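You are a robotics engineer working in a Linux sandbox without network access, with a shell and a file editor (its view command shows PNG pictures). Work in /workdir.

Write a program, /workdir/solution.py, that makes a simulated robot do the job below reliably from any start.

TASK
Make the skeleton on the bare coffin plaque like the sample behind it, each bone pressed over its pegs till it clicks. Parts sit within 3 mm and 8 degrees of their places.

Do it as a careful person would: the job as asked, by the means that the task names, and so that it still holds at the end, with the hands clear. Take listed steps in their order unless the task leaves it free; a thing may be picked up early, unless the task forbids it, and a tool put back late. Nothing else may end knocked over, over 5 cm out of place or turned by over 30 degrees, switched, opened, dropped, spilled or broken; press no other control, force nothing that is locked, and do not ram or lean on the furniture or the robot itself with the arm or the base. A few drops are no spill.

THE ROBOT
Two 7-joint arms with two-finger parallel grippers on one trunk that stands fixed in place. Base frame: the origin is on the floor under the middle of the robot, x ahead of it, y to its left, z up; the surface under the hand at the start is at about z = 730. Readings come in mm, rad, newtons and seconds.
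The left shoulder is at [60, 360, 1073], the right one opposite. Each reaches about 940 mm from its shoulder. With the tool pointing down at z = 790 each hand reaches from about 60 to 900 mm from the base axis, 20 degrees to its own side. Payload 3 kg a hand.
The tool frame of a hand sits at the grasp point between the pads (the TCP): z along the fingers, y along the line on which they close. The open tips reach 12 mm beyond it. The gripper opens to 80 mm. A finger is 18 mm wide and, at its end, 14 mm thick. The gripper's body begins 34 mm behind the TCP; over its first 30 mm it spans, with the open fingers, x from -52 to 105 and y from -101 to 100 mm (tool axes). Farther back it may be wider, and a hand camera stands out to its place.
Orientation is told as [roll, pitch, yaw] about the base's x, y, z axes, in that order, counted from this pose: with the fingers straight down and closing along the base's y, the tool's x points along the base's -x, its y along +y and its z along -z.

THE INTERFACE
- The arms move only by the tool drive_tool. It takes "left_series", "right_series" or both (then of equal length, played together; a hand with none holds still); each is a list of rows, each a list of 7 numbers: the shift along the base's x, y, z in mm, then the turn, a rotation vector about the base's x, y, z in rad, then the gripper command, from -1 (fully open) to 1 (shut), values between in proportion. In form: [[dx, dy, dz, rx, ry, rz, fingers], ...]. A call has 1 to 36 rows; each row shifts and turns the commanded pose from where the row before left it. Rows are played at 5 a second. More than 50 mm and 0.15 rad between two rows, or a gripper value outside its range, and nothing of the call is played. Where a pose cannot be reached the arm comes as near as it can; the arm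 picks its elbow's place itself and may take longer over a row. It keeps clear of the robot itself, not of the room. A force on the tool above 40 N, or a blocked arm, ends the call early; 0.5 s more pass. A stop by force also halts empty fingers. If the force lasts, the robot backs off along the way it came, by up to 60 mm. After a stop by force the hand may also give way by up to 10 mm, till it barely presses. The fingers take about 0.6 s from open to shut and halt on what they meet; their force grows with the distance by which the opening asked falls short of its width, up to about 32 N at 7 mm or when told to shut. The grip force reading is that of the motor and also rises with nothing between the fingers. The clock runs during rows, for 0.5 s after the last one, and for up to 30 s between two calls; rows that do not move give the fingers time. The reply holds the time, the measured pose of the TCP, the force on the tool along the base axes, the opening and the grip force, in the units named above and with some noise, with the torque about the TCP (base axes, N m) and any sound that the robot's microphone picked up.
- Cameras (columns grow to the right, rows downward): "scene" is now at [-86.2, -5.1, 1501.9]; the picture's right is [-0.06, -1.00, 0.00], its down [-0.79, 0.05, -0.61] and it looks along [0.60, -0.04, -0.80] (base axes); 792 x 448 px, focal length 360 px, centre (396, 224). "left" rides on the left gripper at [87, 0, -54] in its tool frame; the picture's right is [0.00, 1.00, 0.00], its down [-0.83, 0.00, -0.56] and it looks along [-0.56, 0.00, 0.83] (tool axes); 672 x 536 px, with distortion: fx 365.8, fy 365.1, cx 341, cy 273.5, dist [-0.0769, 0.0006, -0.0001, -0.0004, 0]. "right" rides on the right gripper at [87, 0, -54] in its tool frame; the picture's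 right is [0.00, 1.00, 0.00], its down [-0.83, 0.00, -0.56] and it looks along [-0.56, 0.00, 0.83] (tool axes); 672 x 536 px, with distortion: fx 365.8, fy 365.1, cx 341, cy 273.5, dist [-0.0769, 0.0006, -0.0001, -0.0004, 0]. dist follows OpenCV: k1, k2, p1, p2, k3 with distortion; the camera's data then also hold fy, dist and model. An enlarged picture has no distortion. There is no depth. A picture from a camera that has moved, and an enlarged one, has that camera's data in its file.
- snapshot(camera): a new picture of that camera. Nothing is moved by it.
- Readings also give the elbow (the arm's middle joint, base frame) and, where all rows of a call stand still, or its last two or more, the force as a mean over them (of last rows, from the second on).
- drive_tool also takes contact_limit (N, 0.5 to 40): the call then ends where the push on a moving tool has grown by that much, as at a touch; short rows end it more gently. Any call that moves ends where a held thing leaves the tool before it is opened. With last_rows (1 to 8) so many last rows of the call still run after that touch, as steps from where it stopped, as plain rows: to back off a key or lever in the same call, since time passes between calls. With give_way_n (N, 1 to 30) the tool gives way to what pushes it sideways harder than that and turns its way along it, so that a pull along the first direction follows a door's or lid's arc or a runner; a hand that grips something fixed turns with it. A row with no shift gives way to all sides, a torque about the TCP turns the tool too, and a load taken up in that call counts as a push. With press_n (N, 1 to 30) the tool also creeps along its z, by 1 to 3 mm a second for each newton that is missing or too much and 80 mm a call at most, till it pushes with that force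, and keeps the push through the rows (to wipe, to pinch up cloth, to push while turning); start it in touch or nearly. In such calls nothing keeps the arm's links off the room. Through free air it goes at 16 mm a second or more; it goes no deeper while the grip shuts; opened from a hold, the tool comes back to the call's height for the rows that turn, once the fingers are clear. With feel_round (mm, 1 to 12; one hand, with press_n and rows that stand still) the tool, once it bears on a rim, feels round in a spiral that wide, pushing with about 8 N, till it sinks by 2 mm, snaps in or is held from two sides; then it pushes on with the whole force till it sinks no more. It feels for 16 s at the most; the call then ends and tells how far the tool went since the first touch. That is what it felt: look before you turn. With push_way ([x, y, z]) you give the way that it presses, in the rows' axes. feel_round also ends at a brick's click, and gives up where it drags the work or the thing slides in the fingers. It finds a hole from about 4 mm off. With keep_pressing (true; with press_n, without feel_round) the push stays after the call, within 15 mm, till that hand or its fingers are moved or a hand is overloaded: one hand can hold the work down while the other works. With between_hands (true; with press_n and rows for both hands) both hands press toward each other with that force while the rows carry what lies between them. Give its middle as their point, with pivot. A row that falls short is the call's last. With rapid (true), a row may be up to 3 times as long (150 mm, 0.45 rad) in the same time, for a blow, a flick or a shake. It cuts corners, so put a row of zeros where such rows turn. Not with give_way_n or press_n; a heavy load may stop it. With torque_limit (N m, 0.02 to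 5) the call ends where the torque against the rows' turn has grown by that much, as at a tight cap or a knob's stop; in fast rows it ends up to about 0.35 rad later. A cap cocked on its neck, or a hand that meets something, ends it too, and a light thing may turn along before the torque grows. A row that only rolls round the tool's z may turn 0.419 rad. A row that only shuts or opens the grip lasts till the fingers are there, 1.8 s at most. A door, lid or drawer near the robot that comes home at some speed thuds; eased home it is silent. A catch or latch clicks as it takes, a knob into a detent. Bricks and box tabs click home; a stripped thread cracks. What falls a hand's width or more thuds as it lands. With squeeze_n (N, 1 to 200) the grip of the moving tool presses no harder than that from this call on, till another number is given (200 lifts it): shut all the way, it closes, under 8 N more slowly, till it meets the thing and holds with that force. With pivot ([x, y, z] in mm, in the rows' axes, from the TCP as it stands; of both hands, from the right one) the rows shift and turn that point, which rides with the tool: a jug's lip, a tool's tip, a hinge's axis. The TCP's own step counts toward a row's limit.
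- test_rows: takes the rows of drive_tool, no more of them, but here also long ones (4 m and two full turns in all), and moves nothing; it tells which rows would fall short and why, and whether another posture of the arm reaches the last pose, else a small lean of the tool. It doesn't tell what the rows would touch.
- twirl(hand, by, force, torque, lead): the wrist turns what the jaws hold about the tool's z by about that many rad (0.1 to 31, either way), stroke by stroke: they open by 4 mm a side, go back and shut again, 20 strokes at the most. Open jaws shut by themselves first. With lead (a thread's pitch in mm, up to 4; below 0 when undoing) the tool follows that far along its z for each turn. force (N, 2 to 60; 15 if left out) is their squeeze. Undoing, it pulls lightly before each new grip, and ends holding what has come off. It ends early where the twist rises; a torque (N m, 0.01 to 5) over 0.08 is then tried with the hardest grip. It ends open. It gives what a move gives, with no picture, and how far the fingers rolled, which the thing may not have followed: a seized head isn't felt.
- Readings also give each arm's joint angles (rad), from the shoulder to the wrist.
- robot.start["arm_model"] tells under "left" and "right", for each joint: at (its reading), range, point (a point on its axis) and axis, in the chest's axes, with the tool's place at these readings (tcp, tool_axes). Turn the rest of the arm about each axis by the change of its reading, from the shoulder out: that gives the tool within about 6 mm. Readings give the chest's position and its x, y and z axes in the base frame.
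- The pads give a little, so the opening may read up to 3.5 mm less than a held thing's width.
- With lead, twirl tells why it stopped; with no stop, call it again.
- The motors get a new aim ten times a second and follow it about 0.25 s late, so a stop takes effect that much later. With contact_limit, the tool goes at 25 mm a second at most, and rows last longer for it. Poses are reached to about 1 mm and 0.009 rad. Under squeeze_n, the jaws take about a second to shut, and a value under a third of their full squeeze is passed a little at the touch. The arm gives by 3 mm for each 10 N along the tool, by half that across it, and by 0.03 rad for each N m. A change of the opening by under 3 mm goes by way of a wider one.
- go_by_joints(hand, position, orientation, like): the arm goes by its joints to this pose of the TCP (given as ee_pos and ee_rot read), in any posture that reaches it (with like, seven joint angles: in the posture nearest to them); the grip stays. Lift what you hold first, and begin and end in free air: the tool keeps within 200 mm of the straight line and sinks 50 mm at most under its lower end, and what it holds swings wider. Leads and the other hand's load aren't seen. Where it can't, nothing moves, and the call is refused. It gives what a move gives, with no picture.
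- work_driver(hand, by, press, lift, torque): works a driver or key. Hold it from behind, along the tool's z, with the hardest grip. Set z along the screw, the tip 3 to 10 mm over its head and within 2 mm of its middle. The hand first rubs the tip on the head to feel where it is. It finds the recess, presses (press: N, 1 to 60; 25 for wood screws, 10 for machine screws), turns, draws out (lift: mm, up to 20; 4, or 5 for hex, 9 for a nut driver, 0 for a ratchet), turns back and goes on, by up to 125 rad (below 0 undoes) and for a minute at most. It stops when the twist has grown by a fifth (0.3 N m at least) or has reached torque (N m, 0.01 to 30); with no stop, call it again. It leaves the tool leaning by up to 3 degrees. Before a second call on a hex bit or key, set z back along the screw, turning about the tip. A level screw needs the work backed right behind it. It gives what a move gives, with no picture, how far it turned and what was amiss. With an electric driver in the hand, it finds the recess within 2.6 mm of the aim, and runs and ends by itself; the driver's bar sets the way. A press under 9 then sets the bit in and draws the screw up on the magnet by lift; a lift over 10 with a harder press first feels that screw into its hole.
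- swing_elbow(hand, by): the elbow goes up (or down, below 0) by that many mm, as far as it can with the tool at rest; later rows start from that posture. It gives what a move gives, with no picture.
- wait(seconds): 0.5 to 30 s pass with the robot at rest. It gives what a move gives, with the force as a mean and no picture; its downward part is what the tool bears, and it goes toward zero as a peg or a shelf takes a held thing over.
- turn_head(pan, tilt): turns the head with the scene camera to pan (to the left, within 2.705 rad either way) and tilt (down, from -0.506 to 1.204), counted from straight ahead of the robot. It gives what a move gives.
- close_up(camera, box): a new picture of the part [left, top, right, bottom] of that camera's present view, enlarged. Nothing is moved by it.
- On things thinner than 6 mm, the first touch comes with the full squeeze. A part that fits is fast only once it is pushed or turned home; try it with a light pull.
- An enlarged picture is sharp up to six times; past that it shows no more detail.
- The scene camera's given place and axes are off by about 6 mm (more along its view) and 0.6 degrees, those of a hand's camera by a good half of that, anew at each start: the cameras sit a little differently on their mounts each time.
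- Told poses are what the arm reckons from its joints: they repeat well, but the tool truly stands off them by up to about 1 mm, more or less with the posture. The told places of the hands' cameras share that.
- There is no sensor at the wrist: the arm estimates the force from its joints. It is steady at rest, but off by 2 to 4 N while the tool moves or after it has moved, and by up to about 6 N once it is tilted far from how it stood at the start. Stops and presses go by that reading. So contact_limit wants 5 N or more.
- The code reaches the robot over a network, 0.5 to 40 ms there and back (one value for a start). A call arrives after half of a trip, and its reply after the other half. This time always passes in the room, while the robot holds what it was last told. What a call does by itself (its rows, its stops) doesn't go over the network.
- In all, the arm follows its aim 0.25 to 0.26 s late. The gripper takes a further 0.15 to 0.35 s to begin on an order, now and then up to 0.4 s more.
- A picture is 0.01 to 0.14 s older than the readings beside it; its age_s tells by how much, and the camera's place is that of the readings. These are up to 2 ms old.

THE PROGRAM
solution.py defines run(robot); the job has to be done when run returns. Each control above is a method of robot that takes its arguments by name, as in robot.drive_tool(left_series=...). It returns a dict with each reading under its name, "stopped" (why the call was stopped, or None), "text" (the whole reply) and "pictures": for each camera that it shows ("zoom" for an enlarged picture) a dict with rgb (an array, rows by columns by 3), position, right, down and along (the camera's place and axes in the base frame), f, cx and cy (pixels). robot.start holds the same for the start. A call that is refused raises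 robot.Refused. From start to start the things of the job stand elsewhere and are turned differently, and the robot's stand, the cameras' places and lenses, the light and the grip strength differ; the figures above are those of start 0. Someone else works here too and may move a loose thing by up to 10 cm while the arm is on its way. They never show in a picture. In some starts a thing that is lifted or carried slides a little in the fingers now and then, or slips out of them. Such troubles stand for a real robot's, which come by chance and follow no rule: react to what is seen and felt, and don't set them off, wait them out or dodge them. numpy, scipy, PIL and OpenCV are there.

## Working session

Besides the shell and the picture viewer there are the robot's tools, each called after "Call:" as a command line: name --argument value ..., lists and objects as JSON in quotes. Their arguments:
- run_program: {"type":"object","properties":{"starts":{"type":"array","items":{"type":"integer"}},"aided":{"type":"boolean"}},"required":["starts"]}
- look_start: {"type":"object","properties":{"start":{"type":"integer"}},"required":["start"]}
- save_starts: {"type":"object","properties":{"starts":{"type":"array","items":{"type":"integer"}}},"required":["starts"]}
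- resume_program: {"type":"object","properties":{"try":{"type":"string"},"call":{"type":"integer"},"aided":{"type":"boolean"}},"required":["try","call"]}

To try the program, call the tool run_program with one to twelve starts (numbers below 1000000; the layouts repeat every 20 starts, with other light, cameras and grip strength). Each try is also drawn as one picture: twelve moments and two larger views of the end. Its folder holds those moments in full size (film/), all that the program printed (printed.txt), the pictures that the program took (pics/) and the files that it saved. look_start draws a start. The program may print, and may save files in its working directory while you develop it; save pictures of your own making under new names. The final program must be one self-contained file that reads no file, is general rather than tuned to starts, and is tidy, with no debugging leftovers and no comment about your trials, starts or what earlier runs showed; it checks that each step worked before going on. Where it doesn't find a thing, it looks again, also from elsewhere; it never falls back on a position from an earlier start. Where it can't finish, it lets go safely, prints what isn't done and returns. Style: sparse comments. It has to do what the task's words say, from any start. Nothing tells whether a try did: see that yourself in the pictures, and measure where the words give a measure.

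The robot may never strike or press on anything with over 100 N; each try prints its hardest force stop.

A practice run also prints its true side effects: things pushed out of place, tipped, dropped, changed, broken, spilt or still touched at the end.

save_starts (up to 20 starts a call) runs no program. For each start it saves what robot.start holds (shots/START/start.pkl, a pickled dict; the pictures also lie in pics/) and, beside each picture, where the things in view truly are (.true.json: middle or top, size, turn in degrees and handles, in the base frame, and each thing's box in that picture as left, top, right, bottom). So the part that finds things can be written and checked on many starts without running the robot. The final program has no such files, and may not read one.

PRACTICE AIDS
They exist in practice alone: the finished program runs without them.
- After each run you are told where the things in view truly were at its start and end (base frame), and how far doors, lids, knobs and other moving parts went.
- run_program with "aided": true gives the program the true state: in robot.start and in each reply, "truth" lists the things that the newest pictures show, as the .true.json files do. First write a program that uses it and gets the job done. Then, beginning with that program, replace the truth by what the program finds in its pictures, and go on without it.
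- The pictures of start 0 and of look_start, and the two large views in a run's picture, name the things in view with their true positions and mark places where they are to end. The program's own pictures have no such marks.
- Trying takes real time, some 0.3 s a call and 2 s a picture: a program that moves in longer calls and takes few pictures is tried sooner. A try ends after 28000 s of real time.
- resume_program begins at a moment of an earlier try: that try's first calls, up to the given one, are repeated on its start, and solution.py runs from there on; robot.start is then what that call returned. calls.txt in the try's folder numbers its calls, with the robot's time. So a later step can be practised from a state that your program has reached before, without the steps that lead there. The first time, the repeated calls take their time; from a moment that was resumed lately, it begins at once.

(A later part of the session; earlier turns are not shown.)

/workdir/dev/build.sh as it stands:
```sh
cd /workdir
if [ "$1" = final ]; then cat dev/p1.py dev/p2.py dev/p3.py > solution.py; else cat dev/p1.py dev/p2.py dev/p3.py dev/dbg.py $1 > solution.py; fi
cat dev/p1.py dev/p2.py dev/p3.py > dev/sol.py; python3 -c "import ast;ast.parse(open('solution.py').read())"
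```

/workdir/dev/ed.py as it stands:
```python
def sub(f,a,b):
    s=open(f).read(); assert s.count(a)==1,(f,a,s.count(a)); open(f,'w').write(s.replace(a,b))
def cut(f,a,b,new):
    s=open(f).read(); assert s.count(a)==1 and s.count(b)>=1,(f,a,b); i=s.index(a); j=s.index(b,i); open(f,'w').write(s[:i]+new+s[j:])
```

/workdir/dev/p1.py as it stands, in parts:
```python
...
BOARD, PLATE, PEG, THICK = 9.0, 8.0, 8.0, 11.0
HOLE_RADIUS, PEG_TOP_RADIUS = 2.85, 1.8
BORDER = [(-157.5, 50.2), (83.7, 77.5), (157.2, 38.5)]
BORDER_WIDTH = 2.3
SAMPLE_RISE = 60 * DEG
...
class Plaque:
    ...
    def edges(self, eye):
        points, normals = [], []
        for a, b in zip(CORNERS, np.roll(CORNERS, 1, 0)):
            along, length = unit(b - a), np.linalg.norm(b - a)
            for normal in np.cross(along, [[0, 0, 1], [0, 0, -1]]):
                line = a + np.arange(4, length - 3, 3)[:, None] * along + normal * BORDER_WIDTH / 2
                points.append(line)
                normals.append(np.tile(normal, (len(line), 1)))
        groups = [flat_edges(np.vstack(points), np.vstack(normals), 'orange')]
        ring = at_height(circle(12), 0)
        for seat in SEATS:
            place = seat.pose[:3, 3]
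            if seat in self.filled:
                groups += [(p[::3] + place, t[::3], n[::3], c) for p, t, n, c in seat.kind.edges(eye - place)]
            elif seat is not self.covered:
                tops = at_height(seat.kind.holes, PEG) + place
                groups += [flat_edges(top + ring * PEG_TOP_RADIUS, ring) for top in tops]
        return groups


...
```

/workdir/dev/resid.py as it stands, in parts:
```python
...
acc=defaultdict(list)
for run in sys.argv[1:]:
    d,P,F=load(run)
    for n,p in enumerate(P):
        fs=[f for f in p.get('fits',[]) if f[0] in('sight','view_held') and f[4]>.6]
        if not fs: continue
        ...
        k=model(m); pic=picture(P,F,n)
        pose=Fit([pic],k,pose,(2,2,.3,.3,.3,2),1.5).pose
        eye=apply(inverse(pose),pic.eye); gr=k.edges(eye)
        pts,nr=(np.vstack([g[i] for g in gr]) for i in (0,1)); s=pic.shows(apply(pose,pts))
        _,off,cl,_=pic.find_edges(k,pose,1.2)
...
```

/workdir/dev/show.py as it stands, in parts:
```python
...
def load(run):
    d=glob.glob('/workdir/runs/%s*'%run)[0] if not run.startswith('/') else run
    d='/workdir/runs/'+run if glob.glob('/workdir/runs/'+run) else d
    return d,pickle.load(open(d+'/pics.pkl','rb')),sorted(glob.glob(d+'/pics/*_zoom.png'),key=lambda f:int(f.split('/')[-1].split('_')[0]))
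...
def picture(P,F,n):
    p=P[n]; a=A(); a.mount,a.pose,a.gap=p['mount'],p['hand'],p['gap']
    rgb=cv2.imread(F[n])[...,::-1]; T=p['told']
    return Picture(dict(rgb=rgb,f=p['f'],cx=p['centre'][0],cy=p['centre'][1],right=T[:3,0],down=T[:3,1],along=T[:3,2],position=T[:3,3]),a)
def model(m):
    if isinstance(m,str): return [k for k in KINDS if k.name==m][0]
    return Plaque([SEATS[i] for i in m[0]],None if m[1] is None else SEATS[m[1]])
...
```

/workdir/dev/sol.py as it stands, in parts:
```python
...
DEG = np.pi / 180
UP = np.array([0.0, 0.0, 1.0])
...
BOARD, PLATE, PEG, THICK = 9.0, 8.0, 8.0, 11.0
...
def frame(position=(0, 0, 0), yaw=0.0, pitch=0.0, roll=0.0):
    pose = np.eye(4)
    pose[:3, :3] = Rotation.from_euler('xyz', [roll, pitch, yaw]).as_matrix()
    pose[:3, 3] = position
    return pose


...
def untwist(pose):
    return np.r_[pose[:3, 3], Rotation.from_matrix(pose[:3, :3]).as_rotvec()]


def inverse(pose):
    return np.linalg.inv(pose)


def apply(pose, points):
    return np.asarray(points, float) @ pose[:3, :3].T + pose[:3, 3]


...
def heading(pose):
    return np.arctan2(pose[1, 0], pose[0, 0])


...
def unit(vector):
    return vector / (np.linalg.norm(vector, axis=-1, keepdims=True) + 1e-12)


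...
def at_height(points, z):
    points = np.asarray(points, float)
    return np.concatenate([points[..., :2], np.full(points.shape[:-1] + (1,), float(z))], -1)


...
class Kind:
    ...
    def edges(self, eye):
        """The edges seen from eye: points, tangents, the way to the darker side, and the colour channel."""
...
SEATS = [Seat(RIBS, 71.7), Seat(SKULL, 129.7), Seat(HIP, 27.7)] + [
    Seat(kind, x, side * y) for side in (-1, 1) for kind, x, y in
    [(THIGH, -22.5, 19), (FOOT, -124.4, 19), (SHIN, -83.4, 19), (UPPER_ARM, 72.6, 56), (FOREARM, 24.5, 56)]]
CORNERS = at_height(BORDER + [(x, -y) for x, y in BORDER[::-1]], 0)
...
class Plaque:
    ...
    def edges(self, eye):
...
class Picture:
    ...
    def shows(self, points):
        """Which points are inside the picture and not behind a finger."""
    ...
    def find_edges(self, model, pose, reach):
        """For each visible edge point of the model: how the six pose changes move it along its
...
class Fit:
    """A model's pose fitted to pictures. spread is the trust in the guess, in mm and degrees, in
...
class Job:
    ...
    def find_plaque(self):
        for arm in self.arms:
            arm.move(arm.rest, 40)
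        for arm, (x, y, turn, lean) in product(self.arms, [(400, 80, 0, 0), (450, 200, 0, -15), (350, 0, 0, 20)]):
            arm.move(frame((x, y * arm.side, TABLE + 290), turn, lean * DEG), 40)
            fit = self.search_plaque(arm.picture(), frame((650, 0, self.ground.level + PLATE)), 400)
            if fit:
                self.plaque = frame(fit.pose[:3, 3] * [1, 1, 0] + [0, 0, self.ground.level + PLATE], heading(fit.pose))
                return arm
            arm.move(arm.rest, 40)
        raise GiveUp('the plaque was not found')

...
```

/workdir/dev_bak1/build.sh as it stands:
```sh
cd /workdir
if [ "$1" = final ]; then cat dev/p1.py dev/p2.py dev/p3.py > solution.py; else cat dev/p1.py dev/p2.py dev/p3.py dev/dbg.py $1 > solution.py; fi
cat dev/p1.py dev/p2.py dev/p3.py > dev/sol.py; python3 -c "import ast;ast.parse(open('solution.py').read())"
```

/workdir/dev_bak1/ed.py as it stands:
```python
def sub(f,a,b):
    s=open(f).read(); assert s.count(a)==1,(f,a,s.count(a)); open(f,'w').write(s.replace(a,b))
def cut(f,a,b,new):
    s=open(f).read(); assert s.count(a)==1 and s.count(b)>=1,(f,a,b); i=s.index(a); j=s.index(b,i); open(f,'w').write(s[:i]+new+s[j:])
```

```bash
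cd /workdir; grep -n -A16 "PLAN skull" runs/017_start13/log.txt | cut -c1-170 | head -60; grep -n -A40 "PLAN skull" runs/017_start14/log.txt | cut -c1-170 | head -42; ls runs/017_start13 shots/0 shots/0/pics 2>/dev/null
```

```text
40: 130.0 PLAN skull [ 711. -226.  739.   14.] 3.7 ('right', (3, 0, 42, 0), 0, 15)  seat
41- 141.1       fit sight skull #23 0.83 406 [-0.29  0.17 -0.01 -0.    0.01  0.33]
42- 147.1       fit view_held skull #24 0.90 383 [-0.03  0.33 -0.34  0.    0.55 -0.26]
43- 148.7   pick True gap 40.8 of 41.8
44- 151.3       fit view_held skull #25 0.85 383 [-0.   -0.44 -0.42 -0.11  0.15 -0.13]
45- 151.3       fit track_plaque plaque #25 0.81 457 [-1.28  0.37 -0.36 -0.12 -0.39  0.18]
46- 152.8       fit view_held skull #26 0.91 383 [ 0.25  0.04 -0.08 -0.1  -0.19 -0.02]
47- 152.8       fit track_plaque plaque #26 0.82 446 [ 0.16  0.17 -0.32 -0.11 -0.39 -0.04]
48- 154.0      at [ 0.03  0.26 10.23] [ 0.06 -0.17 -0.19] F [0.3 0.3 0.9]
49- 156.2      at [ 0.03 -0.64  3.33] [-0.05 -0.17  0.26] F [1.1 2.4 2.2]
50- 156.2    !! drive_tool ['heard: snap'] call 109
51- 157.9      at [ 0.13 -0.54 -1.47] [-0.05 -0.12  0.26] F [1.  1.1 2.7]
52- 161.3       fit track_plaque plaque #27 0.84 525 [-0.16 -0.49 -0.05 -0.16 -0.53 -0.07]
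53- 161.3   PRESSED skull True 2 2
54- 161.3 -- call 112
55- 161.3 PLAN hip bone [ 554. -300.  739.   10.] 0.0 ('right', (2, 0, 52, 0), 0, 30)  seat
56- 164.1       fit sight hip bone #28 0.84 237 [-0.07  0.04 -0.    0.    0.    0.07]
40: 130.0 PLAN skull [ 483. -382.  739.   57.] 3.7 ('right', (3, 0, 42, 0), 0, 15)  seat
41- 140.6       fit sight skull #23 0.78 406 [-0.53  0.13 -0.   -0.    0.    0.2 ]
42- 146.6       fit view_held skull #24 0.87 383 [-0.26  1.   -0.45  0.11  0.59 -0.06]
43- 148.2   pick True gap 40.6 of 41.8
44- 151.7       fit view_held skull #25 0.85 383 [ 0.47 -0.92 -0.09  0.13 -0.05  0.02]
45- 151.7       fit track_plaque plaque #25 0.81 479 [-1.62 -0.6  -0.88 -0.21 -0.46 -0.57]
46- 153.1       fit view_held skull #26 0.91 383 [ 0.02  0.06 -0.33  0.06  0.03 -0.09]
47- 153.1       fit track_plaque plaque #26 0.82 458 [-0.26 -0.51 -0.93 -0.23 -0.42  0.17]
48- 154.3      at [-0.78  0.07  9.23] [-0.19  0.32 -0.04] F [ 0.8 -1.   1.3]
49- 156.4      at [0.42 0.17 5.83] [0.46 0.09 0.12] F [-2.  -1.7  5.3]
50- 158.5       fit view_held skull #27 0.87 383 [-0.11 -0.13 -0.04  0.01 -0.1   0.05]
51- 158.5       fit track_plaque plaque #27 0.81 487 [ 0.2   0.02 -0.82 -0.21 -0.45 -0.05]
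52- 159.9       fit view_held skull #28 0.93 383 [ 0.24  0.09  0.12  0.01 -0.13  0.08]
53- 159.9       fit track_plaque plaque #28 0.82 468 [ 0.07  0.07 -0.81 -0.24 -0.44  0.03]
54- 161.1      at [ 0.1   0.   10.57] [-0.25 -0.01  0.1 ] F [ 1.8 -0.8  2.5]
55- 163.4      at [-0.1   0.3   2.27] [0.23 0.21 0.27] F [2.3 0.6 2.3]
56- 163.4    !! drive_tool ['heard: snap'] call 117
57- 164.9      at [ 0.1   0.1  -1.33] [-0.05  0.27  0.22] F [ 1.1 -0.2  3.9]
58- 168.2       fit track_plaque plaque #29 0.84 532 [-0.12 -0.31 -0.56 -0.18 -0.57  0.  ]
59- 168.2   PRESSED skull True 2 2
60- 168.2 -- call 120
61- 168.2 PLAN hip bone [ 604. -402.  739.   10.] -0.0 ('right', (2, 0, 52, 0), 0, 30)  seat
62- 171.1       fit sight hip bone #30 0.86 237 [-0.16 -0.01 -0.    0.    0.    0.06]
63- 176.8       fit view_held hip bone #31 0.85 215 [-0.25 -0.05 -0.22  0.    0.34  0.2 ]
64- 178.4   pick True gap 50.5 of 51.8
65- 181.6       fit view_held hip bone #32 0.74 216 [-0.22 -0.16 -0.18 -0.07  1.02 -0.05]
66- 181.6       fit track_plaque plaque #32 0.80 550 [-0.47  0.2   0.01 -0.17  0.12  0.08]
67- 183.0       fit view_held hip bone #33 0.85 216 [ 0.13 -0.14 -0.26 -0.08  0.61 -0.03]
68- 183.0       fit track_plaque plaque #33 0.86 497 [ 0.15  0.   -0.34 -0.19  0.07  0.02]
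69- 184.2      at [-0.23  0.19  9.95] [-0.27  0.19 -0.08] F [1.2 1.4 3.1]
70- 186.3      at [0.07 0.19 2.65] [-0.13 -0.21 -0.03] F [-0.4  0.   3.7]
71- 186.3    !! drive_tool ['heard: snap'] call 138
72- 188.0      at [ 0.37  0.09 -0.55] [-0.01 -0.1   0.07] F [ 0.  -1.3  7.6]
73- 191.6       fit track_plaque plaque #34 0.78 536 [ 0.05 -0.02  0.11 -0.08  0.13  0.  ]
74- 191.6   PRESSED hip bone True 3 3
75- 191.6 -- call 141
76- 191.6 PLAN right thigh bone [ 500. -227.  739.  168.] 0.0 ('right', (0, 0, 12, 0), 1, 30)  seat
77- 193.6       fit sight thigh bone #35 0.91 206 [ 0.2  -0.07 -0.01  0.   -0.    0.03]
78- 199.9       fit view_held thigh bone #36 0.92 131 [-0.18  0.2  -0.08  0.03  0.14  0.44]
79- 201.5   pick True gap 11.2 of 12.2
80- 203.5       fit view_held thigh bone #37 0.90 132 [ 0.33 -0.08 -0.12  0.06  0.04 -0.17]
runs/017_start13:
calls.txt
film
film.png
ground.png
log.txt
pics
pics.pkl
printed.txt
solution.py
states.z

shots/0:
pics
start.pkl

shots/0/pics:
000_left.json
000_left.png
000_left.true.json
000_right.json
000_right.png
000_right.true.json
000_scene.json
000_scene.png
000_scene.true.json
```

```bash
cd /workdir; for s in 11 12 16 17 19; do echo == $s; awk '/PLAN skull/{f=1} /PRESSED skull True/{f=0;print} f' runs/017_start$s/log.txt | grep -v "scan\|strays\|sight\|-- call" | cut -c1-130 | sed 's/  */ /g' | tail -24; done
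```

```text
== 11
 128.3 PLAN skull [ 471. -292. 739. -95.] 0.5 ('right', (3, -18, 42, 0), 1, 30) seat
 146.4 pick False gap 0.0 of 41.8
 146.4 PLAN skull [ 405. -265. 739. -94.] 0.5 ('right', (3, -18, 42, 0), 1, 30) seat
 153.1 !! right stopped in row 2 (right hand): the held thing left the tool; the commanded pose is now the measured one [ 404.7
 155.3 fit view_held skull #26 0.86 380 [ 0.2 1.35 -0.24 -0.3 -0.44 0.09]
 156.9 pick True gap 39.8 of 41.8
 160.6 fit view_held skull #27 0.82 379 [-0.59 -1.97 -0.3 0.01 0.09 -0.56]
 160.6 fit track_plaque plaque #27 0.82 281 [ 2.91 0.05 0.64 0.09 -0.36 -0.81]
 162.0 fit view_held skull #28 0.85 379 [-0.12 -0.1 -0.24 -0.06 0.25 -0.04]
 162.0 fit track_plaque plaque #28 0.91 208 [ 0.05 0.24 0.61 0.17 -0.41 -0.08]
 163.3 at [ 0.86 0.24 10.35] [-0.06 -0.14 0.08] F [-3.1 2.1 2.8]
 165.4 at [-0.64 0.64 5.35] [-0.06 0.04 -0.32] F [-4.3 1.5 7.4]
 165.4 !! drive_tool ['heard: snap'] call 120
 167.4 at [-0.64 0.44 -1.95] [ 0.32 0.04 -0.27] F [-3.5 0.8 9.8]
 171.2 fit track_plaque plaque #29 0.82 228 [ 0.21 -0.22 1.01 0.11 -0.44 0.12]
 171.2 PRESSED skull True 2 2
== 12
 244.3 PLAN skull [ 464. -349. 739. 139.] 0.6 ('right', (3, -18, 42, 0), 1, 30) seat
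 253.5 fit view_held skull #37 0.83 381 [-0.59 -0.39 -0.1 0.18 -0.25 -0.59]
 255.2 pick True gap 39.4 of 41.8
 262.4 fit view_held skull #38 0.78 379 [-0.61 1.57 -0.13 0.15 -0.33 -0.26]
 262.4 fit track_plaque plaque #38 0.67 269 [ 0.41 -0.68 0.88 0.17 -0.31 -0.09]
 263.7 fit view_held skull #39 0.76 378 [ 0.27 0.24 -0.28 0.16 -0.08 -0.02]
 263.7 fit track_plaque plaque #39 0.77 223 [ 0.11 0.32 0.83 0.25 -0.44 -0.06]
 265.0 at [-0.18 -0.2 9.77] [ 0.07 -0.25 0.29] F [ 0.5 0.6 -0.4]
 267.2 at [0.52 0.7 5.97] [-0.31 0.03 -0.06] F [-0.9 0.3 5.8]
 269.4 fit view_held skull #40 0.75 377 [-0.23 0.22 -0.19 0.1 -0.02 -0.02]
 269.4 fit track_plaque plaque #40 0.69 265 [-0.11 -0.04 0.73 0.28 -0.37 0.08]
 270.7 fit view_held skull #41 0.74 378 [-0.21 0.11 0.19 0.17 0.39 -0.02]
 270.7 fit track_plaque plaque #41 0.75 214 [ 0.04 0.2 0.95 0.25 -0.46 -0.07]
 272.0 at [-0.62 0.08 10.48] [-0.09 -0.19 0.09] F [ 0.1 0. -0.3]
 274.3 at [0.98 0.78 5.88] [ 0.08 -0.01 0.28] F [-1. -1. 6.6]
 274.3 !! drive_tool ['heard: snap'] call 182
 278.9 !! right stopped in row 3 (right hand): it sank and bears again, or is held from two sides; the commanded pose is now t 
 282.6 fit track_plaque plaque #42 0.65 251 [-0.97 0.56 1.12 0.07 -0.41 0.56]
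 282.6 PRESSED skull True 2 2
== 16
 132.0 PLAN skull [ 758. -274. 740. 114.] 0.0 ('right', (3, 0, 42, 0), 1, 30) seat
 147.4 fit view_held skull #24 0.84 381 [ 0.09 0.68 -0.15 -0.16 -0.34 0.51]
 149.0 pick True gap 40.5 of 41.8
 158.7 fit view_held skull #25 0.76 382 [-1.31 -0.88 -0.18 0.26 -0.5 -1.07]
 158.7 fit track_plaque plaque #25 0.75 260 [ 0.05 0.67 0.94 -0. -0.41 -0.2 ]
 159.9 fit view_held skull #26 0.78 382 [-0.4 -0. -0.14 0.29 0.05 -0.16]
 159.9 fit track_plaque plaque #26 0.83 195 [-0.24 -0.49 0.59 -0.02 -0.38 0.14]
 161.1 at [-0.16 0.36 9.69] [ 0.11 -0.11 0.06] F [-0.2 -0.1 0.9]
 163.2 at [0.04 0.66 5.79] [ 0.11 -0.11 0.06] F [-1.8 0. 4.7]
 165.3 fit view_held skull #27 0.75 382 [-0.26 0.17 0.18 0.34 0.33 -0.13]
 165.3 fit track_plaque plaque #27 0.72 256 [ 0.19 0.25 1.02 0.01 -0.44 -0.11]
 166.5 fit view_held skull #28 0.78 383 [ 0.28 -0.5 -0.11 0.27 0.01 -0.05]
 166.5 fit track_plaque plaque #28 0.80 191 [-0. -0.53 0.67 -0.03 -0.43 0.12]
 167.8 at [-0.8 -0.01 10.36] [-0.13 0.02 -0.16] F [-0.2 0.5 0.3]
 169.9 at [-0.2 0.39 5.36] [ 0.18 0.42 -0.02] F [-1.9 -1.2 5.1]
 171.8 at [1.9 0.29 2.46] [ 0.15 0.82 -0.08] F [-1. -2.3 11.6]
 173.1 at [1.7 0.49 2.26] [ 0.27 0.93 -0.08] F [-3.2 -4.1 13.6]
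 178.0 fit track_plaque plaque #29 0.80 184 [ 0.39 0.58 1.37 0.01 -0.47 0.11]
 178.0 fit sits skull #29 0.84 408 [-1.44 -0.04 -1.1 0.29 -0.21 -0.47]
 181.6 !! drive_tool ['heard: snap'] call 127
 184.2 at [ 2.8 -0.61 6.06] [ 0.17 -6.47 -2.08] F [1.5 0. 2.9]
 185.5 touch right [732.05 84.8 760.95] 758.7865262715891
 185.5 PRESSED skull True 2 2
== 17
 156.8 PLAN skull [ 741. -381. 739. -175.] 1.6 ('right', (3, 0, 42, 0), 1, 22) seat
 173.6 fit view_held skull #27 0.82 385 [ 0.1 1.05 -0.01 -0.01 -0.24 0.59]
 175.3 pick True gap 40.4 of 41.8
 181.1 fit view_held skull #28 0.80 384 [ 1.92 -2.42 0.14 0.09 -0.02 -0.13]
 181.1 fit track_plaque plaque #28 0.84 351 [ 2.36 -0.93 1.04 0. -0.48 -0.15]
 182.3 fit view_held skull #29 0.79 382 [ 0.13 0.42 0.02 0.14 -0.42 -0.36]
 182.3 fit track_plaque plaque #29 0.92 274 [ 0.07 0.22 0.73 -0.04 -0.38 0.05]
 183.6 at [-0.22 -0.43 10.17] [-0.18 0.18 0.18] F [-1.3 0.4 -0.3]
 185.7 at [-0.52 0.87 5.87] [ 0.26 -0.22 -0.2 ] F [-0.6 1.1 5.9]
 187.8 fit view_held skull #30 0.78 382 [ 0.33 -0.16 -0.14 0.16 -0.21 0.01]
 187.8 fit track_plaque plaque #30 0.83 352 [ 0.16 0.06 0.43 0.03 -0.47 -0.05]
 189.1 fit view_held skull #31 0.83 383 [-0.19 -0.31 0.12 0.21 0.7 -0.64]
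 189.1 fit track_plaque plaque #31 0.92 292 [-0.11 -0.23 0.92 -0.01 -0.48 0.07]
 190.3 at [ 0.07 -0.56 9.75] [ 0.2 0.1 -0.02] F [-0.4 0.6 -0.5]
 192.4 at [0.87 0.14 6.15] [ 0.08 0.16 -0.02] F [-0.7 -0.7 3.8]
 192.4 !! drive_tool ['heard: snap'] call 135
 196.6 !! right stopped in row 3 (right hand): it sank and bears again, or is held from two sides; the commanded pose is now t 
 200.2 fit track_plaque plaque #32 0.84 338 [-0.87 0.7 1.29 0.03 -0.51 0.35]
 200.2 PRESSED skull True 2 2
== 19
 134.6 PLAN skull [ 868. -155. 739. -25.] 4.3 ('right', (3, 18, 42, 0), 1, 30) seat
 152.5 fit view_held skull #24 0.84 380 [-0.45 0.43 -0.08 -0.1 -0.18 0.46]
 154.1 pick True gap 40.0 of 41.8
 156.7 fit view_held skull #25 0.68 380 [ 0.15 -0.41 0.25 0.15 0.72 -0.4 ]
 156.7 fit track_plaque plaque #25 0.66 285 [ 1.67 -0.78 1.12 -0.25 -0.41 0.36]
 157.9 fit view_held skull #26 0.73 379 [ 0.27 -0.45 0.33 0.55 0.24 -0.85]
 157.9 fit track_plaque plaque #26 0.72 231 [ 0.01 -0.04 1.14 -0.19 -0.46 0.08]
 159.1 at [-0.07 -0.84 10.31] [0.36 0.18 0.02] F [-0.3 0.7 -0.9]
 161.2 at [0.03 0.26 5.51] [-0.04 0.12 -0.17] F [-3.2 -1.5 4.5]
 163.3 fit view_held skull #27 0.75 379 [-0.01 0.16 -0.21 0.44 -0.23 -0.04]
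 163.3 fit track_plaque plaque #27 0.67 286 [-0. -0.03 0.79 -0.11 -0.38 0.05]
 164.7 fit view_held skull #28 0.77 379 [-0.24 -0.18 0.35 0.47 0.01 -0.24]
 164.7 fit track_plaque plaque #28 0.71 231 [ 0.04 -0.36 1.01 -0.21 -0.45 0.01]
 165.9 at [ 0.56 -0.77 10.31] [-0.62 0.2 -0.07] F [ 0.1 1. -0.7]
 168.0 at [-0.24 0.43 5.71] [-0.08 -0.07 0.19] F [-1.7 -1.2 3.9]
 168.0 !! drive_tool ['heard: snap'] call 117
 170.7 !! right stopped in row 3 (right hand): it sank and bears again, or is held from two sides; the commanded pose is now t 
 174.3 fit track_plaque plaque #29 0.70 253 [ 0.34 0.43 1.34 0.04 -0.45 0.04]
 174.3 PRESSED skull True 2 2
```

```bash
cd /workdir/dev; cat > bias.py <<'EOF'
import sys,os
from show import *
from collections import defaultdict
from multiprocessing import Pool
def one(d):
    d,P,F=load(d); out=[]
    last=None
    for n,p in enumerate(P):
        fs=p.get('fits',[]); tp=[f for f in fs if f[0]=='track_plaque']
        if not tp or any(f[0]=='view_held' for f in fs): continue
        who,m,g,pose,sc=tp[-1]
        if m[1] is None: continue
        pic=picture(P,F,n); seat=SEATS[m[1]]
        pl=Fit([pic],model(m),g,(2, 2, 0.7, 0.3, 0.3, 1), 3.5)
        place=pl.pose@seat.pose
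        f=Fit([pic],seat.kind,place,(2,2,.05,.05,.05,3),2.5)
        e=untwist(inverse(place)@f.pose); e[3:]/=DEG
        eye=apply(inverse(place),pic.eye)
        f2=Fit([pic],seat.kind,place,(2,2,3,2,2,3),2.5); e2=untwist(inverse(place)@f2.pose); e2[3:]/=DEG
        t=untwist(inverse(g)@pl.pose); t[3:]/=DEG
        out.append((m[1],d.split('/')[-1],n,eye,e,f.score,e2,t))
    return out
if __name__=='__main__':
    np.set_printoptions(precision=2,suppress=True,linewidth=200)
    ds=sorted(sum([glob.glob('/workdir/runs/%s*'%p) for p in sys.argv[1:]],[]))
    R=sum(Pool(8).map(one,ds),[]); pickle.dump(R,open('/tmp/bias.pkl','wb'))
    for i,seat in enumerate(SEATS):
        for sg in (-1,1):
            r=[x for x in R if x[0]==i and np.sign(x[3][0])==sg and x[5]>.6]
            if r: print('%-22s eye x%+d n=%d'%(seat.name,sg,len(r)),np.median([x[4][[0,1,5]] for x in r],0),np.std([x[4][[0,1,5]] for x in r],0),'free',np.median([x[6] for x in r],0),'plq',np.median([x[7][2:5] for x in r],0))
EOF
nproc; time python3 bias.py 017
```

```text
2
rib cage               eye x-1 n=2 [-0.27  0.06  0.03] [0.2  0.02 0.08] free [-0.31  0.07  0.26  0.1   1.17  0.01] plq [ 0.61 -0.03 -0.2 ]
rib cage               eye x+1 n=5 [-0.04  0.08 -0.19] [0.1 0.1 0.1] free [-0.52  0.05 -1.35 -0.06 -0.3  -0.14] plq [ 0.66 -0.04 -0.43]
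skull                  eye x-1 n=2 [-0.4   0.13  0.44] [0.03 0.06 0.11] free [ 0.09  0.05 -2.08 -0.08  1.11  0.25] plq [-0.3  -0.17 -0.55]
skull                  eye x+1 n=5 [-0.34  0.23  0.71] [0.29 0.3  0.58] free [-1.42  0.08 -1.82  0.98 -0.38  0.12] plq [ 1.29  0.04 -0.45]
hip bone               eye x-1 n=5 [ 0.07 -0.02  0.11] [0.08 0.12 0.23] free [-0.06 -0.03 -0.12 -0.06  2.14  0.11] plq [ 0.12 -0.02  0.13]
hip bone               eye x+1 n=1 [ 0.39 -0.27  0.7 ] [0. 0. 0.] free [ 0.65  0.   -0.33  0.2  -6.21  0.56] plq [ 0.33  0.16 -0.28]
right thigh bone       eye x-1 n=6 [-0.09  0.21 -0.21] [0.14 0.15 0.15] free [-0.01  0.21 -0.49  0.17  0.   -0.21] plq [ 0.72 -0.19  0.08]
right thigh bone       eye x+1 n=1 [ 0.05 -0.03 -0.09] [0. 0. 0.] free [ 0.38 -0.1   0.91 -0.56  0.23 -0.19] plq [-0.06 -0.01 -0.18]
right foot bone        eye x-1 n=7 [0.26 0.27 0.07] [0.19 0.07 0.58] free [ 0.21  0.31 -0.42  0.11  1.22  0.11] plq [ 1.06 -0.04  0.33]
right shin bone        eye x-1 n=7 [-0.12  0.02 -0.06] [0.11 0.06 0.33] free [-0.17  0.01 -0.02 -0.41  1.15 -0.11] plq [0.71 0.09 0.27]
right upper arm bone   eye x-1 n=5 [-0.03  0.29 -0.35] [0.07 0.06 0.61] free [ 0.14  0.3  -0.91  0.1   0.89 -0.4 ] plq [-0.01 -0.01 -0.28]
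right upper arm bone   eye x+1 n=2 [0.31 0.42 0.56] [0.02 0.05 0.04] free [ 0.43  0.48  0.08  0.35 -1.17  0.48] plq [ 0.27 -0.06 -0.42]
right forearm bone     eye x-1 n=5 [-0.16  0.15 -0.11] [0.09 0.04 0.23] free [-0.18  0.11  0.21  0.01 -0.69 -0.15] plq [-0.05 -0.05  0.01]
right forearm bone     eye x+1 n=2 [ 0.22  0.11 -0.18] [0.03 0.06 0.15] free [ 0.48  0.07  0.82 -0.25  0.22 -0.15] plq [-0.12 -0.08 -0.03]
left thigh bone        eye x-1 n=7 [ 0.05 -0.11 -0.15] [0.17 0.03 0.17] free [-0.05 -0.11  0.27  0.21  0.24 -0.14] plq [-0.2  -0.06 -0.05]
left foot bone         eye x-1 n=7 [ 0.2  -0.31  0.21] [0.05 0.1  0.55] free [ 0.23 -0.34 -0.74 -0.02  1.28  0.29] plq [ 0.8  -0.    0.25]
left shin bone         eye x-1 n=7 [-0.06 -0.18 -0.19] [0.18 0.17 0.27] free [-0.08 -0.22 -0.16 -0.3   1.02 -0.26] plq [0.23 0.2  0.27]
left upper arm bone    eye x-1 n=4 [-0.01 -0.12 -0.58] [0.06 0.11 0.23] free [ 0.23 -0.07 -0.95 -0.12  0.5  -0.53] plq [ 0.4  -0.27 -0.22]
left upper arm bone    eye x+1 n=3 [ 0.24 -0.33  0.02] [0.11 0.18 0.42] free [ 0.25 -0.18 -0.38  0.73 -0.14  0.05] plq [-0.04  0.04 -0.54]
left forearm bone      eye x-1 n=5 [-0.01 -0.08 -0.33] [0.1  0.05 0.25] free [ 0.01 -0.05  0.24  0.22 -0.93 -0.37] plq [ 0.   -0.27 -0.05]
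left forearm bone      eye x+1 n=2 [0.08 0.01 0.22] [0.08 0.06 0.04] free [ 0.4   0.01  0.69 -0.04  0.05  0.23] plq [ 0.26 -0.02 -0.12]
real	0m8.582s
user	0m11.272s
sys	0m0.814s
```

```bash
cd /workdir/dev; cat > pres.py <<'EOF'
import sys,os
from show import *
from multiprocessing import Pool
def one(d):
    d,P,F=load(d); out=[]
    for n,p in enumerate(P):
        fs=p.get('fits',[]); tp=[f for f in fs if f[0]=='track_plaque']
        if not tp: continue
        who,m,g,pose,sc=tp[-1]
        if sc<.6: continue
        pic=picture(P,F,n); M=model(m)
        eye=apply(inverse(pose),pic.eye); gr=M.edges(eye)
        pts,tg,nr=(np.vstack([g_[i] for g_ in gr]) for i in (0,1,2)); gi=np.repeat(np.arange(len(gr)),[len(g_[0]) for g_ in gr])
        s=pic.shows(apply(pose,pts))
        sl,off,cl,px=pic.find_edges(M,pose,1.2)
        pts,nr,gi=pts[s],nr[s],gi[s]
        typ=np.where(gi==0,0,np.where(np.abs(pts[:,2]-PEG)<1e-6,1,2))
        out.append(dict(d=d,n=n,pts=pts,nr=nr,typ=typ,sl=sl,off=off,cl=cl,px=px,drift=untwist(inverse(g)@pose),eye=eye,m=m))
    return out
if __name__=='__main__':
    ds=sorted(sum([glob.glob('/workdir/runs/%s*'%p) for p in sys.argv[1:]],[]))
    R=sum(Pool(2).map(one,ds),[]); pickle.dump(R,open('/tmp/pres.pkl','wb')); print(len(R))
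EOF
time python3 pres.py 017
cat > pres2.py <<'EOF'
from show import *
import scipy.sparse as sp, scipy.sparse.linalg as spl
np.set_printoptions(precision=2,suppress=True,linewidth=200)
R=pickle.load(open('/tmp/pres.pkl','rb'))
# global parameters: per border side: offset at both ends (6 sides x2), border z, border width, peg z, peg radius, per seat dx,dy
names=[]; 
def idx(n):
    if n not in names: names.append(n)
    return names.index(n)
rows=[]
A=np.roll(CORNERS,1,0)
for r in R:
    G=np.zeros((len(r['off']),80)); n3=r['sl'][:,:3]
    for i,(p,t) in enumerate(zip(r['pts'],r['typ'])):
        if t==0:
            best=None
            for k,(a,b) in enumerate(zip(CORNERS,A)):
                u=unit(b-a); L=np.linalg.norm(b-a); s=(p-a)@u; dd=np.linalg.norm(p-a-s*u)
                if 0<=s<=L and (best is None or dd<best[0]): best=(dd,k,s/L,np.cross(u,UP),a)
            _,k,s,nn,a=best; nn=nn*np.sign(nn@a)
            G[i,idx('side%d a'%k)]=(1-s)*(n3[i]@nn); G[i,idx('side%d b'%k)]=s*(n3[i]@nn)
            G[i,idx('bz')]=n3[i,2]; G[i,idx('bw')]=n3[i]@r['nr'][i]
        elif t==1:
            k=min(range(13),key=lambda k:np.linalg.norm(apply(SEATS[k].pose,at_height(SEATS[k].kind.holes,PEG))-p,axis=1).min())
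            G[i,idx('pz')]=n3[i,2]; G[i,idx('pr')]=n3[i]@r['nr'][i]
            G[i,idx('peg%d x'%k)]=n3[i,0]; G[i,idx('peg%d y'%k)]=n3[i,1]
        else:
            G[i,idx('bone z')]=n3[i,2]
    r['G']=G
N=len(names); g=np.zeros(N)
gp=np.array([1/(0.3 if n.startswith('peg') else 1.5)**2 for n in names])
prior=np.diag(1/(np.array([50,50,.5,.15*DEG,.15*DEG,1]))**2)
for r in R: r['c']=np.zeros(6); r['G']=r['G'][:,:N]
for it in range(8):
    H=np.diag(gp); b=np.zeros(N)
    for r in R:
        noise=np.hypot(.12,.35*r['px']); res=r['off']-r['sl']@r['c']-r['G']@g
        w=r['cl']/(1+(res/np.maximum(.4,noise))**2)**2/noise**2/16
        S,G=r['sl'],r['G']; Hs=S.T@(S*w[:,None])+prior; Hc=S.T@(G*w[:,None]); bs=S.T@(w*r['off'])-prior@r['drift']
        r['H']=(Hs,Hc,bs); H+=G.T@(G*w[:,None])-Hc.T@np.linalg.solve(Hs,Hc); b+=G.T@(w*r['off'])-Hc.T@np.linalg.solve(Hs,bs)
    g=np.linalg.solve(H,b)
    for r in R: Hs,Hc,bs=r['H']; r['c']=np.linalg.solve(Hs,bs-Hc@g)
for k,(a,b) in enumerate(zip(CORNERS,A)): print(k,a[:2],b[:2])
print(', '.join('%s %.2f'%(n,v) for n,v in sorted(zip(names,g))))
for k in range(13):
    x=np.array([r['drift']+r['c'] for r in R if r['m'][1]==k]); x[:,3:]/=DEG; print(k,np.median(x,0)[2:5],x.std(0)[2:5])
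EOF
python3 pres2.py
```

```text
265
0 [-157.5   50.2] [-157.5  -50.2]
1 [83.7 77.5] [-157.5   50.2]
2 [157.2  38.5] [83.7 77.5]
3 [157.2 -38.5] [157.2  38.5]
4 [ 83.7 -77.5] [157.2 -38.5]
5 [-157.5  -50.2] [ 83.7 -77.5]
bone z -0.19, bw 0.31, bz -0.17, peg1 x 0.13, peg1 y 0.04, peg10 x 0.02, peg10 y 0.01, peg11 x -0.00, peg11 y 0.07, peg12 x 0.01, peg12 y 0.04, peg2 x -0.07, peg2 y 0.01, peg3 x -0.02, peg3 y 0.02, peg4 x -0.02, peg4 y 0.04, peg5 x -0.00, peg5 y 0.02, peg6 x 0.12, peg6 y -0.04, peg7 x 0.01, peg7 y -0.02, peg8 x -0.04, peg8 y -0.01, peg9 x 0.01, peg9 y 0.00, pr 0.70, pz -1.06, side0 a 0.92, side0 b 0.95, side1 a 0.45, side1 b 0.29, side2 a 1.35, side2 b 0.50, side3 a 0.78, side3 b 0.71, side4 a 0.62, side4 b 1.30, side5 a 0.40, side5 b 0.52
0 [-0.24 -0.01  0.03] [0.44 0.02 0.06]
1 [ 0.01 -0.01 -0.01] [0.32 0.05 0.02]
2 [ 0.04 -0.01 -0.04] [0.29 0.05 0.07]
3 [ 0.09 -0.01 -0.  ] [0.33 0.04 0.05]
4 [ 0.14 -0.03  0.  ] [0.27 0.02 0.04]
5 [-0.04  0.   -0.01] [0.23 0.02 0.03]
6 [-0.2   0.01 -0.01] [0.28 0.04 0.05]
7 [-0.13  0.01  0.02] [0.2  0.03 0.06]
8 [-0.   -0.01  0.03] [0.46 0.06 0.06]
9 [0.12 0.02 0.01] [0.31 0.03 0.04]
10 [-0.05  0.02  0.02] [0.35 0.05 0.05]
11 [ 0.08 -0.07 -0.03] [0.42 0.07 0.05]
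12 [ 0.22 -0.05 -0.03] [0.48 0.06 0.07]
real	0m9.341s
user	0m9.934s
sys	0m0.580s
```

```bash
cd /workdir/dev; cat > pres.py <<'EOF'
import sys,os
from show import *
from multiprocessing import Pool
def one(d):
    d,P,F=load(d); out=[]
    z=[f[2][2,3] for p in P for f in p.get('fits',[]) if f[0]=='track_plaque'][0]
    for n,p in enumerate(P):
        fs=p.get('fits',[]); tp=[f for f in fs if f[0] in('track_plaque','search_plaque')]
        if not tp or n==0: continue
        who,m,g,pose,sc=tp[-1]
        if sc<.5: continue
        cal=np.allclose(p['mount'],np.eye(4))
        if cal:
            mount=[q['mount'] for q in P[n:] if not np.allclose(q['mount'],np.eye(4))][0]
            pose=p['told']@mount@inverse(p['told'])@pose; p['mount']=mount
            g=frame((*pose[:2,3],z),heading(pose))
        pic=picture(P,F,n); M=model(m)
        eye=apply(inverse(pose),pic.eye); gr=M.edges(eye)
        pts,tg,nr=(np.vstack([g_[i] for g_ in gr]) for i in (0,1,2)); gi=np.repeat(np.arange(len(gr)),[len(g_[0]) for g_ in gr])
        s=pic.shows(apply(pose,pts))
        sl,off,cl,px=pic.find_edges(M,pose,1.2)
        pts,nr,gi=pts[s],nr[s],gi[s]
        typ=np.where(gi==0,0,np.where(np.abs(pts[:,2]-PEG)<1e-6,1,2))
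        out.append(dict(d=d,n=n,pts=pts,nr=nr,typ=typ,sl=sl,off=off,cl=cl,px=px,drift=untwist(inverse(g)@pose),eye=eye,m=m,cal=cal,arm=(d,round(p['mount'][0,3],5)),T=inverse(pose)@pic.camera,g=g))
    return out
if __name__=='__main__':
    ds=sorted(sum([glob.glob('/workdir/runs/%s*'%p) for p in sys.argv[1:]],[]))
    R=sum(Pool(2).map(one,ds),[]); pickle.dump(R,open('/tmp/pres.pkl','wb')); print(len(R))
EOF
python3 pres.py 017
cat > pres2.py <<'EOF'
from show import *
np.set_printoptions(precision=2,suppress=True,linewidth=200)
R=pickle.load(open('/tmp/pres.pkl','rb'))
names=[]; 
def idx(n):
    if n not in names: names.append(n)
    return names.index(n)
A=np.roll(CORNERS,1,0)
arms=sorted({r['arm'] for r in R})
for r in R:
    G=np.zeros((len(r['off']),200)); n3=r['sl'][:,:3]; tag=' far' if r['cal'] else ''
    for i,(p,t) in enumerate(zip(r['pts'],r['typ'])):
        if t==0:
            best=None
            for k,(a,b) in enumerate(zip(CORNERS,A)):
                u=unit(b-a); L=np.linalg.norm(b-a); s=(p-a)@u; dd=np.linalg.norm(p-a-s*u)
                if 0<=s<=L and (best is None or dd<best[0]): best=(dd,k,s/L,np.cross(u,UP),a)
            _,k,s,nn,a=best; nn=nn*np.sign(nn@a)
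            if k>3: k,s=6-k,1-s
            if k in(0,3): s=.5
            G[i,idx('side%d a'%k)]=(1-s)*(n3[i]@nn); G[i,idx('side%d b'%k)]=s*(n3[i]@nn)
            G[i,idx('bz')]=n3[i,2]; G[i,idx('bw'+tag)]=n3[i]@r['nr'][i]
        elif t==1:
            G[i,idx('pz'+tag)]=n3[i,2]; G[i,idx('pr'+tag)]=n3[i]@r['nr'][i]
        else:
            G[i,idx('bone z')]=n3[i,2]
    T=r['T']; Rm,t=T[:3,:3],T[:3,3]; K=np.cross(np.eye(3),t)
    Ad=np.block([[Rm,K@Rm],[np.zeros((3,3)),Rm]])
    assert np.allclose(K@[1,2,3],np.cross(t,[1,2,3]))
    for j in range(6): G[:,idx('m%02d %d'%(arms.index(r['arm']),j))]=-r['sl']@Ad[:,j]
    if r['cal']:
        for j in (0,1,5): G[:,idx('q%02d %d'%(arms.index(r['arm']),j))]=r['sl'][:,j]
    r['G']=G
for a in arms:
    cs=[r for r in R if r['arm']==a and r['cal']]
    for r in cs: r['drift']=r['drift']+untwist(inverse(cs[0]['g'])@r['g'])
N=len(names); g=np.zeros(N)
gp=np.array([1/((5 if int(n[-1])<3 else .02) if n[0] in'mq' else 1.5)**2 for n in names])
for r in R: r['c']=np.zeros(6); r['G']=r['G'][:,:N]; r['prior']=np.diag(1/(np.array([.5,.5,.4,.1*DEG,.1*DEG,.1*DEG] if r['cal'] else [50,50,.4,.1*DEG,.1*DEG,1]))**2)
for it in range(8):
    H=np.diag(gp); b=np.zeros(N)
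    for r in R:
        prior=r['prior']
        noise=np.hypot(.12,.35*r['px']); res=r['off']-r['sl']@r['c']-r['G']@g
        w=r['cl']/(1+(res/np.maximum(.4,noise))**2)**2/noise**2/16
        S,G=r['sl'],r['G']; Hs=S.T@(S*w[:,None])+prior; Hc=S.T@(G*w[:,None]); bs=S.T@(w*r['off'])-prior@r['drift']
        r['H']=(Hs,Hc,bs); H+=G.T@(G*w[:,None])-Hc.T@np.linalg.solve(Hs,Hc); b+=G.T@(w*r['off'])-Hc.T@np.linalg.solve(Hs,bs)
    g=np.linalg.solve(H,b)
    for r in R: Hs,Hc,bs=r['H']; r['c']=np.linalg.solve(Hs,bs-Hc@g)
print(', '.join('%s %.2f'%(n,v) for n,v in sorted(zip(names,g)) if n[0] not in 'mq'))
M=np.array([[g[names.index('m%02d %d'%(i,j))] for j in range(6)] for i in range(len(arms))]); M[:,3:]/=DEG; print('mount change',M.mean(0),M.std(0))
for k in [None]+list(range(13)):
    x=np.array([r['drift']+r['c'] for r in R if r['m'][1]==k]); x[:,3:]/=DEG; print(k,np.median(x,0)[2:5],x.std(0)[2:5])
EOF
python3 pres2.py
```

```text
332
bone z 0.09, bw 0.32, bw far 0.72, bz 0.12, pr 0.72, pr far 0.67, pz -0.70, pz far -0.92, side0 a 1.00, side0 b 1.00, side1 a 0.48, side1 b 0.40, side2 a 1.31, side2 b 0.55, side3 a 0.70, side3 b 0.70
mount change [-0.22  0.41 -0.33  0.07  0.05  0.05] [0.57 0.74 0.35 0.11 0.12 0.23]
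None [ 0.06 -0.    0.01] [0.15 0.01 0.03]
0 [ 0.11 -0.    0.  ] [0.12 0.02 0.01]
1 [-0.01 -0.   -0.  ] [0.12 0.01 0.01]
2 [ 0.05 -0.01 -0.  ] [0.17 0.02 0.02]
3 [0.01 0.   0.  ] [0.1  0.01 0.01]
4 [ 0.01 -0.01 -0.01] [0.1  0.01 0.01]
5 [0.03 0.   0.01] [0.07 0.01 0.01]
6 [-0.08  0.   -0.  ] [0.08 0.01 0.02]
7 [-0.09  0.    0.01] [0.14 0.01 0.01]
8 [-0.04 -0.01  0.01] [0.09 0.01 0.01]
9 [ 0.02  0.01 -0.  ] [0.06 0.01 0.01]
10 [-0.05  0.   -0.  ] [0.08 0.01 0.01]
11 [-0.07 -0.    0.  ] [0.1  0.01 0.01]
12 [-0.05 -0.02 -0.01] [0.09 0.01 0.02]
```

```bash
cd /workdir/dev; python3 - <<'EOF'
from ed import *
sub('p1.py',"HOLE_RADIUS, PEG_TOP_RADIUS = 2.85, 1.8","HOLE_RADIUS, PEG_RADIUS, PEG_SHOULDER = 2.85, 2.5, 7.3")
sub('p1.py',"BORDER = [(-157.5, 50.2), (83.7, 77.5), (157.2, 38.5)]","BORDER = [(-158.5, 50.5), (83.9, 78.0), (157.9, 39.6)]")
sub('p1.py',"BORDER_WIDTH = 2.3","BORDER_WIDTH = 2.9")
sub('p1.py',"tops = at_height(seat.kind.holes, PEG) + place","tops = at_height(seat.kind.holes, PEG_SHOULDER) + place")
sub('p1.py',"ring * PEG_TOP_RADIUS","ring * PEG_RADIUS")
EOF
cd ..; sh dev/build.sh; cd dev; python3 bias.py 017 | cut -c1-150
```

```text
rib cage               eye x-1 n=2 [-0.17  0.01  0.01] [0.11 0.01 0.08] free [-0.36  0.02  0.83  0.16  0.99 -0.01] plq [ 0.26 -0.1  -0.02]
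rib cage               eye x+1 n=5 [-0.06  0.03 -0.19] [0.04 0.03 0.23] free [ 0.01  0.03  0.04 -0.1  -0.58 -0.14] plq [-0.19 -0.07  0.02]
skull                  eye x-1 n=2 [-0.12  0.04  0.22] [0.   0.01 0.21] free [ 0.07  0.02 -0.71 -0.07  0.68  0.18] plq [-0.67 -0.19 -0.1 ]
skull                  eye x+1 n=5 [-0.02 -0.09 -0.11] [0.26 0.06 0.48] free [-0.04 -0.06  0.16  0.97 -0.59  0.  ] plq [ 0.04  0.03 -0.06]
hip bone               eye x-1 n=5 [0.06 0.03 0.09] [0.04 0.08 0.27] free [-0.25  0.04  0.34  0.01  2.33  0.06] plq [-0.43 -0.05 -0.08]
hip bone               eye x+1 n=1 [ 0.11 -0.16  0.76] [0. 0. 0.] free [ 0.55  0.15  0.17  0.19 -6.46  0.37] plq [-0.02  0.17  0.05]
right thigh bone       eye x-1 n=6 [ 0.04  0.11 -0.2 ] [0.05 0.05 0.2 ] free [-0.12  0.11  0.42  0.06 -0.1  -0.23] plq [-0.   -0.   -0.05]
right thigh bone       eye x+1 n=1 [ 0.02  0.02 -0.18] [0. 0. 0.] free [ 0.32 -0.06  0.85 -0.59  0.01 -0.25] plq [-0.11  0.01  0.1 ]
right foot bone        eye x-1 n=7 [0.03 0.03 0.24] [0.11 0.07 0.72] free [-0.66  0.11  1.49  0.11  1.58  0.25] plq [-0.01 -0.04 -0.07]
right shin bone        eye x-1 n=6 [-0.07  0.12  0.01] [0.03 0.09 0.31] free [-0.52  0.06  1.14 -0.35  1.18 -0.06] plq [-0.41  0.02  0.01]
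right upper arm bone   eye x-1 n=5 [-0.09  0.05 -0.42] [0.07 0.06 0.59] free [-0.16  0.08 -0.13  0.15  0.64 -0.44] plq [-0.55 -0.02 -0.14]
right upper arm bone   eye x+1 n=2 [-0.   -0.04  0.25] [0.12 0.08 0.11] free [ 0.53  0.01  1.26  0.28 -1.46  0.37] plq [-0.32  0.13 -0.03]
right forearm bone     eye x-1 n=5 [-0.12  0.06 -0.11] [0.09 0.03 0.24] free [-0.25  0.08  0.49  0.03 -0.76 -0.15] plq [-0.45 -0.05 -0.01]
right forearm bone     eye x+1 n=2 [-0.02  0.05 -0.29] [0.03 0.07 0.11] free [ 0.4  -0.01  1.16 -0.28  0.1  -0.27] plq [-0.37 -0.04  0.13]
left thigh bone        eye x-1 n=7 [ 0.11 -0.08 -0.16] [0.08 0.05 0.18] free [-0.07 -0.07  0.42  0.2   0.23 -0.18] plq [-0.35 -0.11  0.04]
left foot bone         eye x-1 n=7 [0.03 0.05 0.21] [0.1  0.09 0.53] free [-0.45  0.08  0.65  0.06  1.52  0.2 ] plq [ 0.06  0.01 -0.04]
left shin bone         eye x-1 n=7 [ 0.02  0.02 -0.25] [0.09 0.11 0.26] free [-0.36  0.02  0.91 -0.1   1.25 -0.23] plq [-0.22 -0.    0.02]
left upper arm bone    eye x-1 n=4 [-0.06  0.04 -0.52] [0.05 0.08 0.25] free [ 0.07  0.05 -0.52 -0.11  0.38 -0.49] plq [ 0.33 -0.25 -0.05]
left upper arm bone    eye x+1 n=3 [-0.01  0.07  0.14] [0.07 0.12 0.48] free [ 0.26  0.13  0.39  0.77 -0.41  0.16] plq [-0.24 -0.01 -0.14]
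left forearm bone      eye x-1 n=5 [ 0.02 -0.02 -0.34] [0.12 0.06 0.24] free [ 0.02  0.03  0.3   0.32 -0.92 -0.38] plq [-0.11 -0.19 -0.05]
left forearm bone      eye x+1 n=2 [0.03 0.01 0.31] [0.05 0.01 0.01] free [ 0.36 -0.    0.7  -0.05 -0.12  0.31] plq [ 0.31 -0.02  0.07]
```

```bash
cd /workdir/dev; python3 - <<'EOF'
from ed import *
sub('resid.py',"for i in (0,1)); s=","for i in (0,2)); s=")
sub('resid.py',"for run in sys.argv[1:]:","for run in sorted(sum([glob.glob('/workdir/runs/%s*'%p) for p in sys.argv[1:]],[])):")
sub('resid.py',"(2,2,.3,.3,.3,2)","(2,2,.2,.2,.2,2)")
sub('resid.py',"f[0] in('sight','view_held')","f[0] in('sight',)")
EOF
time python3 resid.py 017
```

```text
real	0m7.150s
user	0m6.069s
sys	0m0.308s
```

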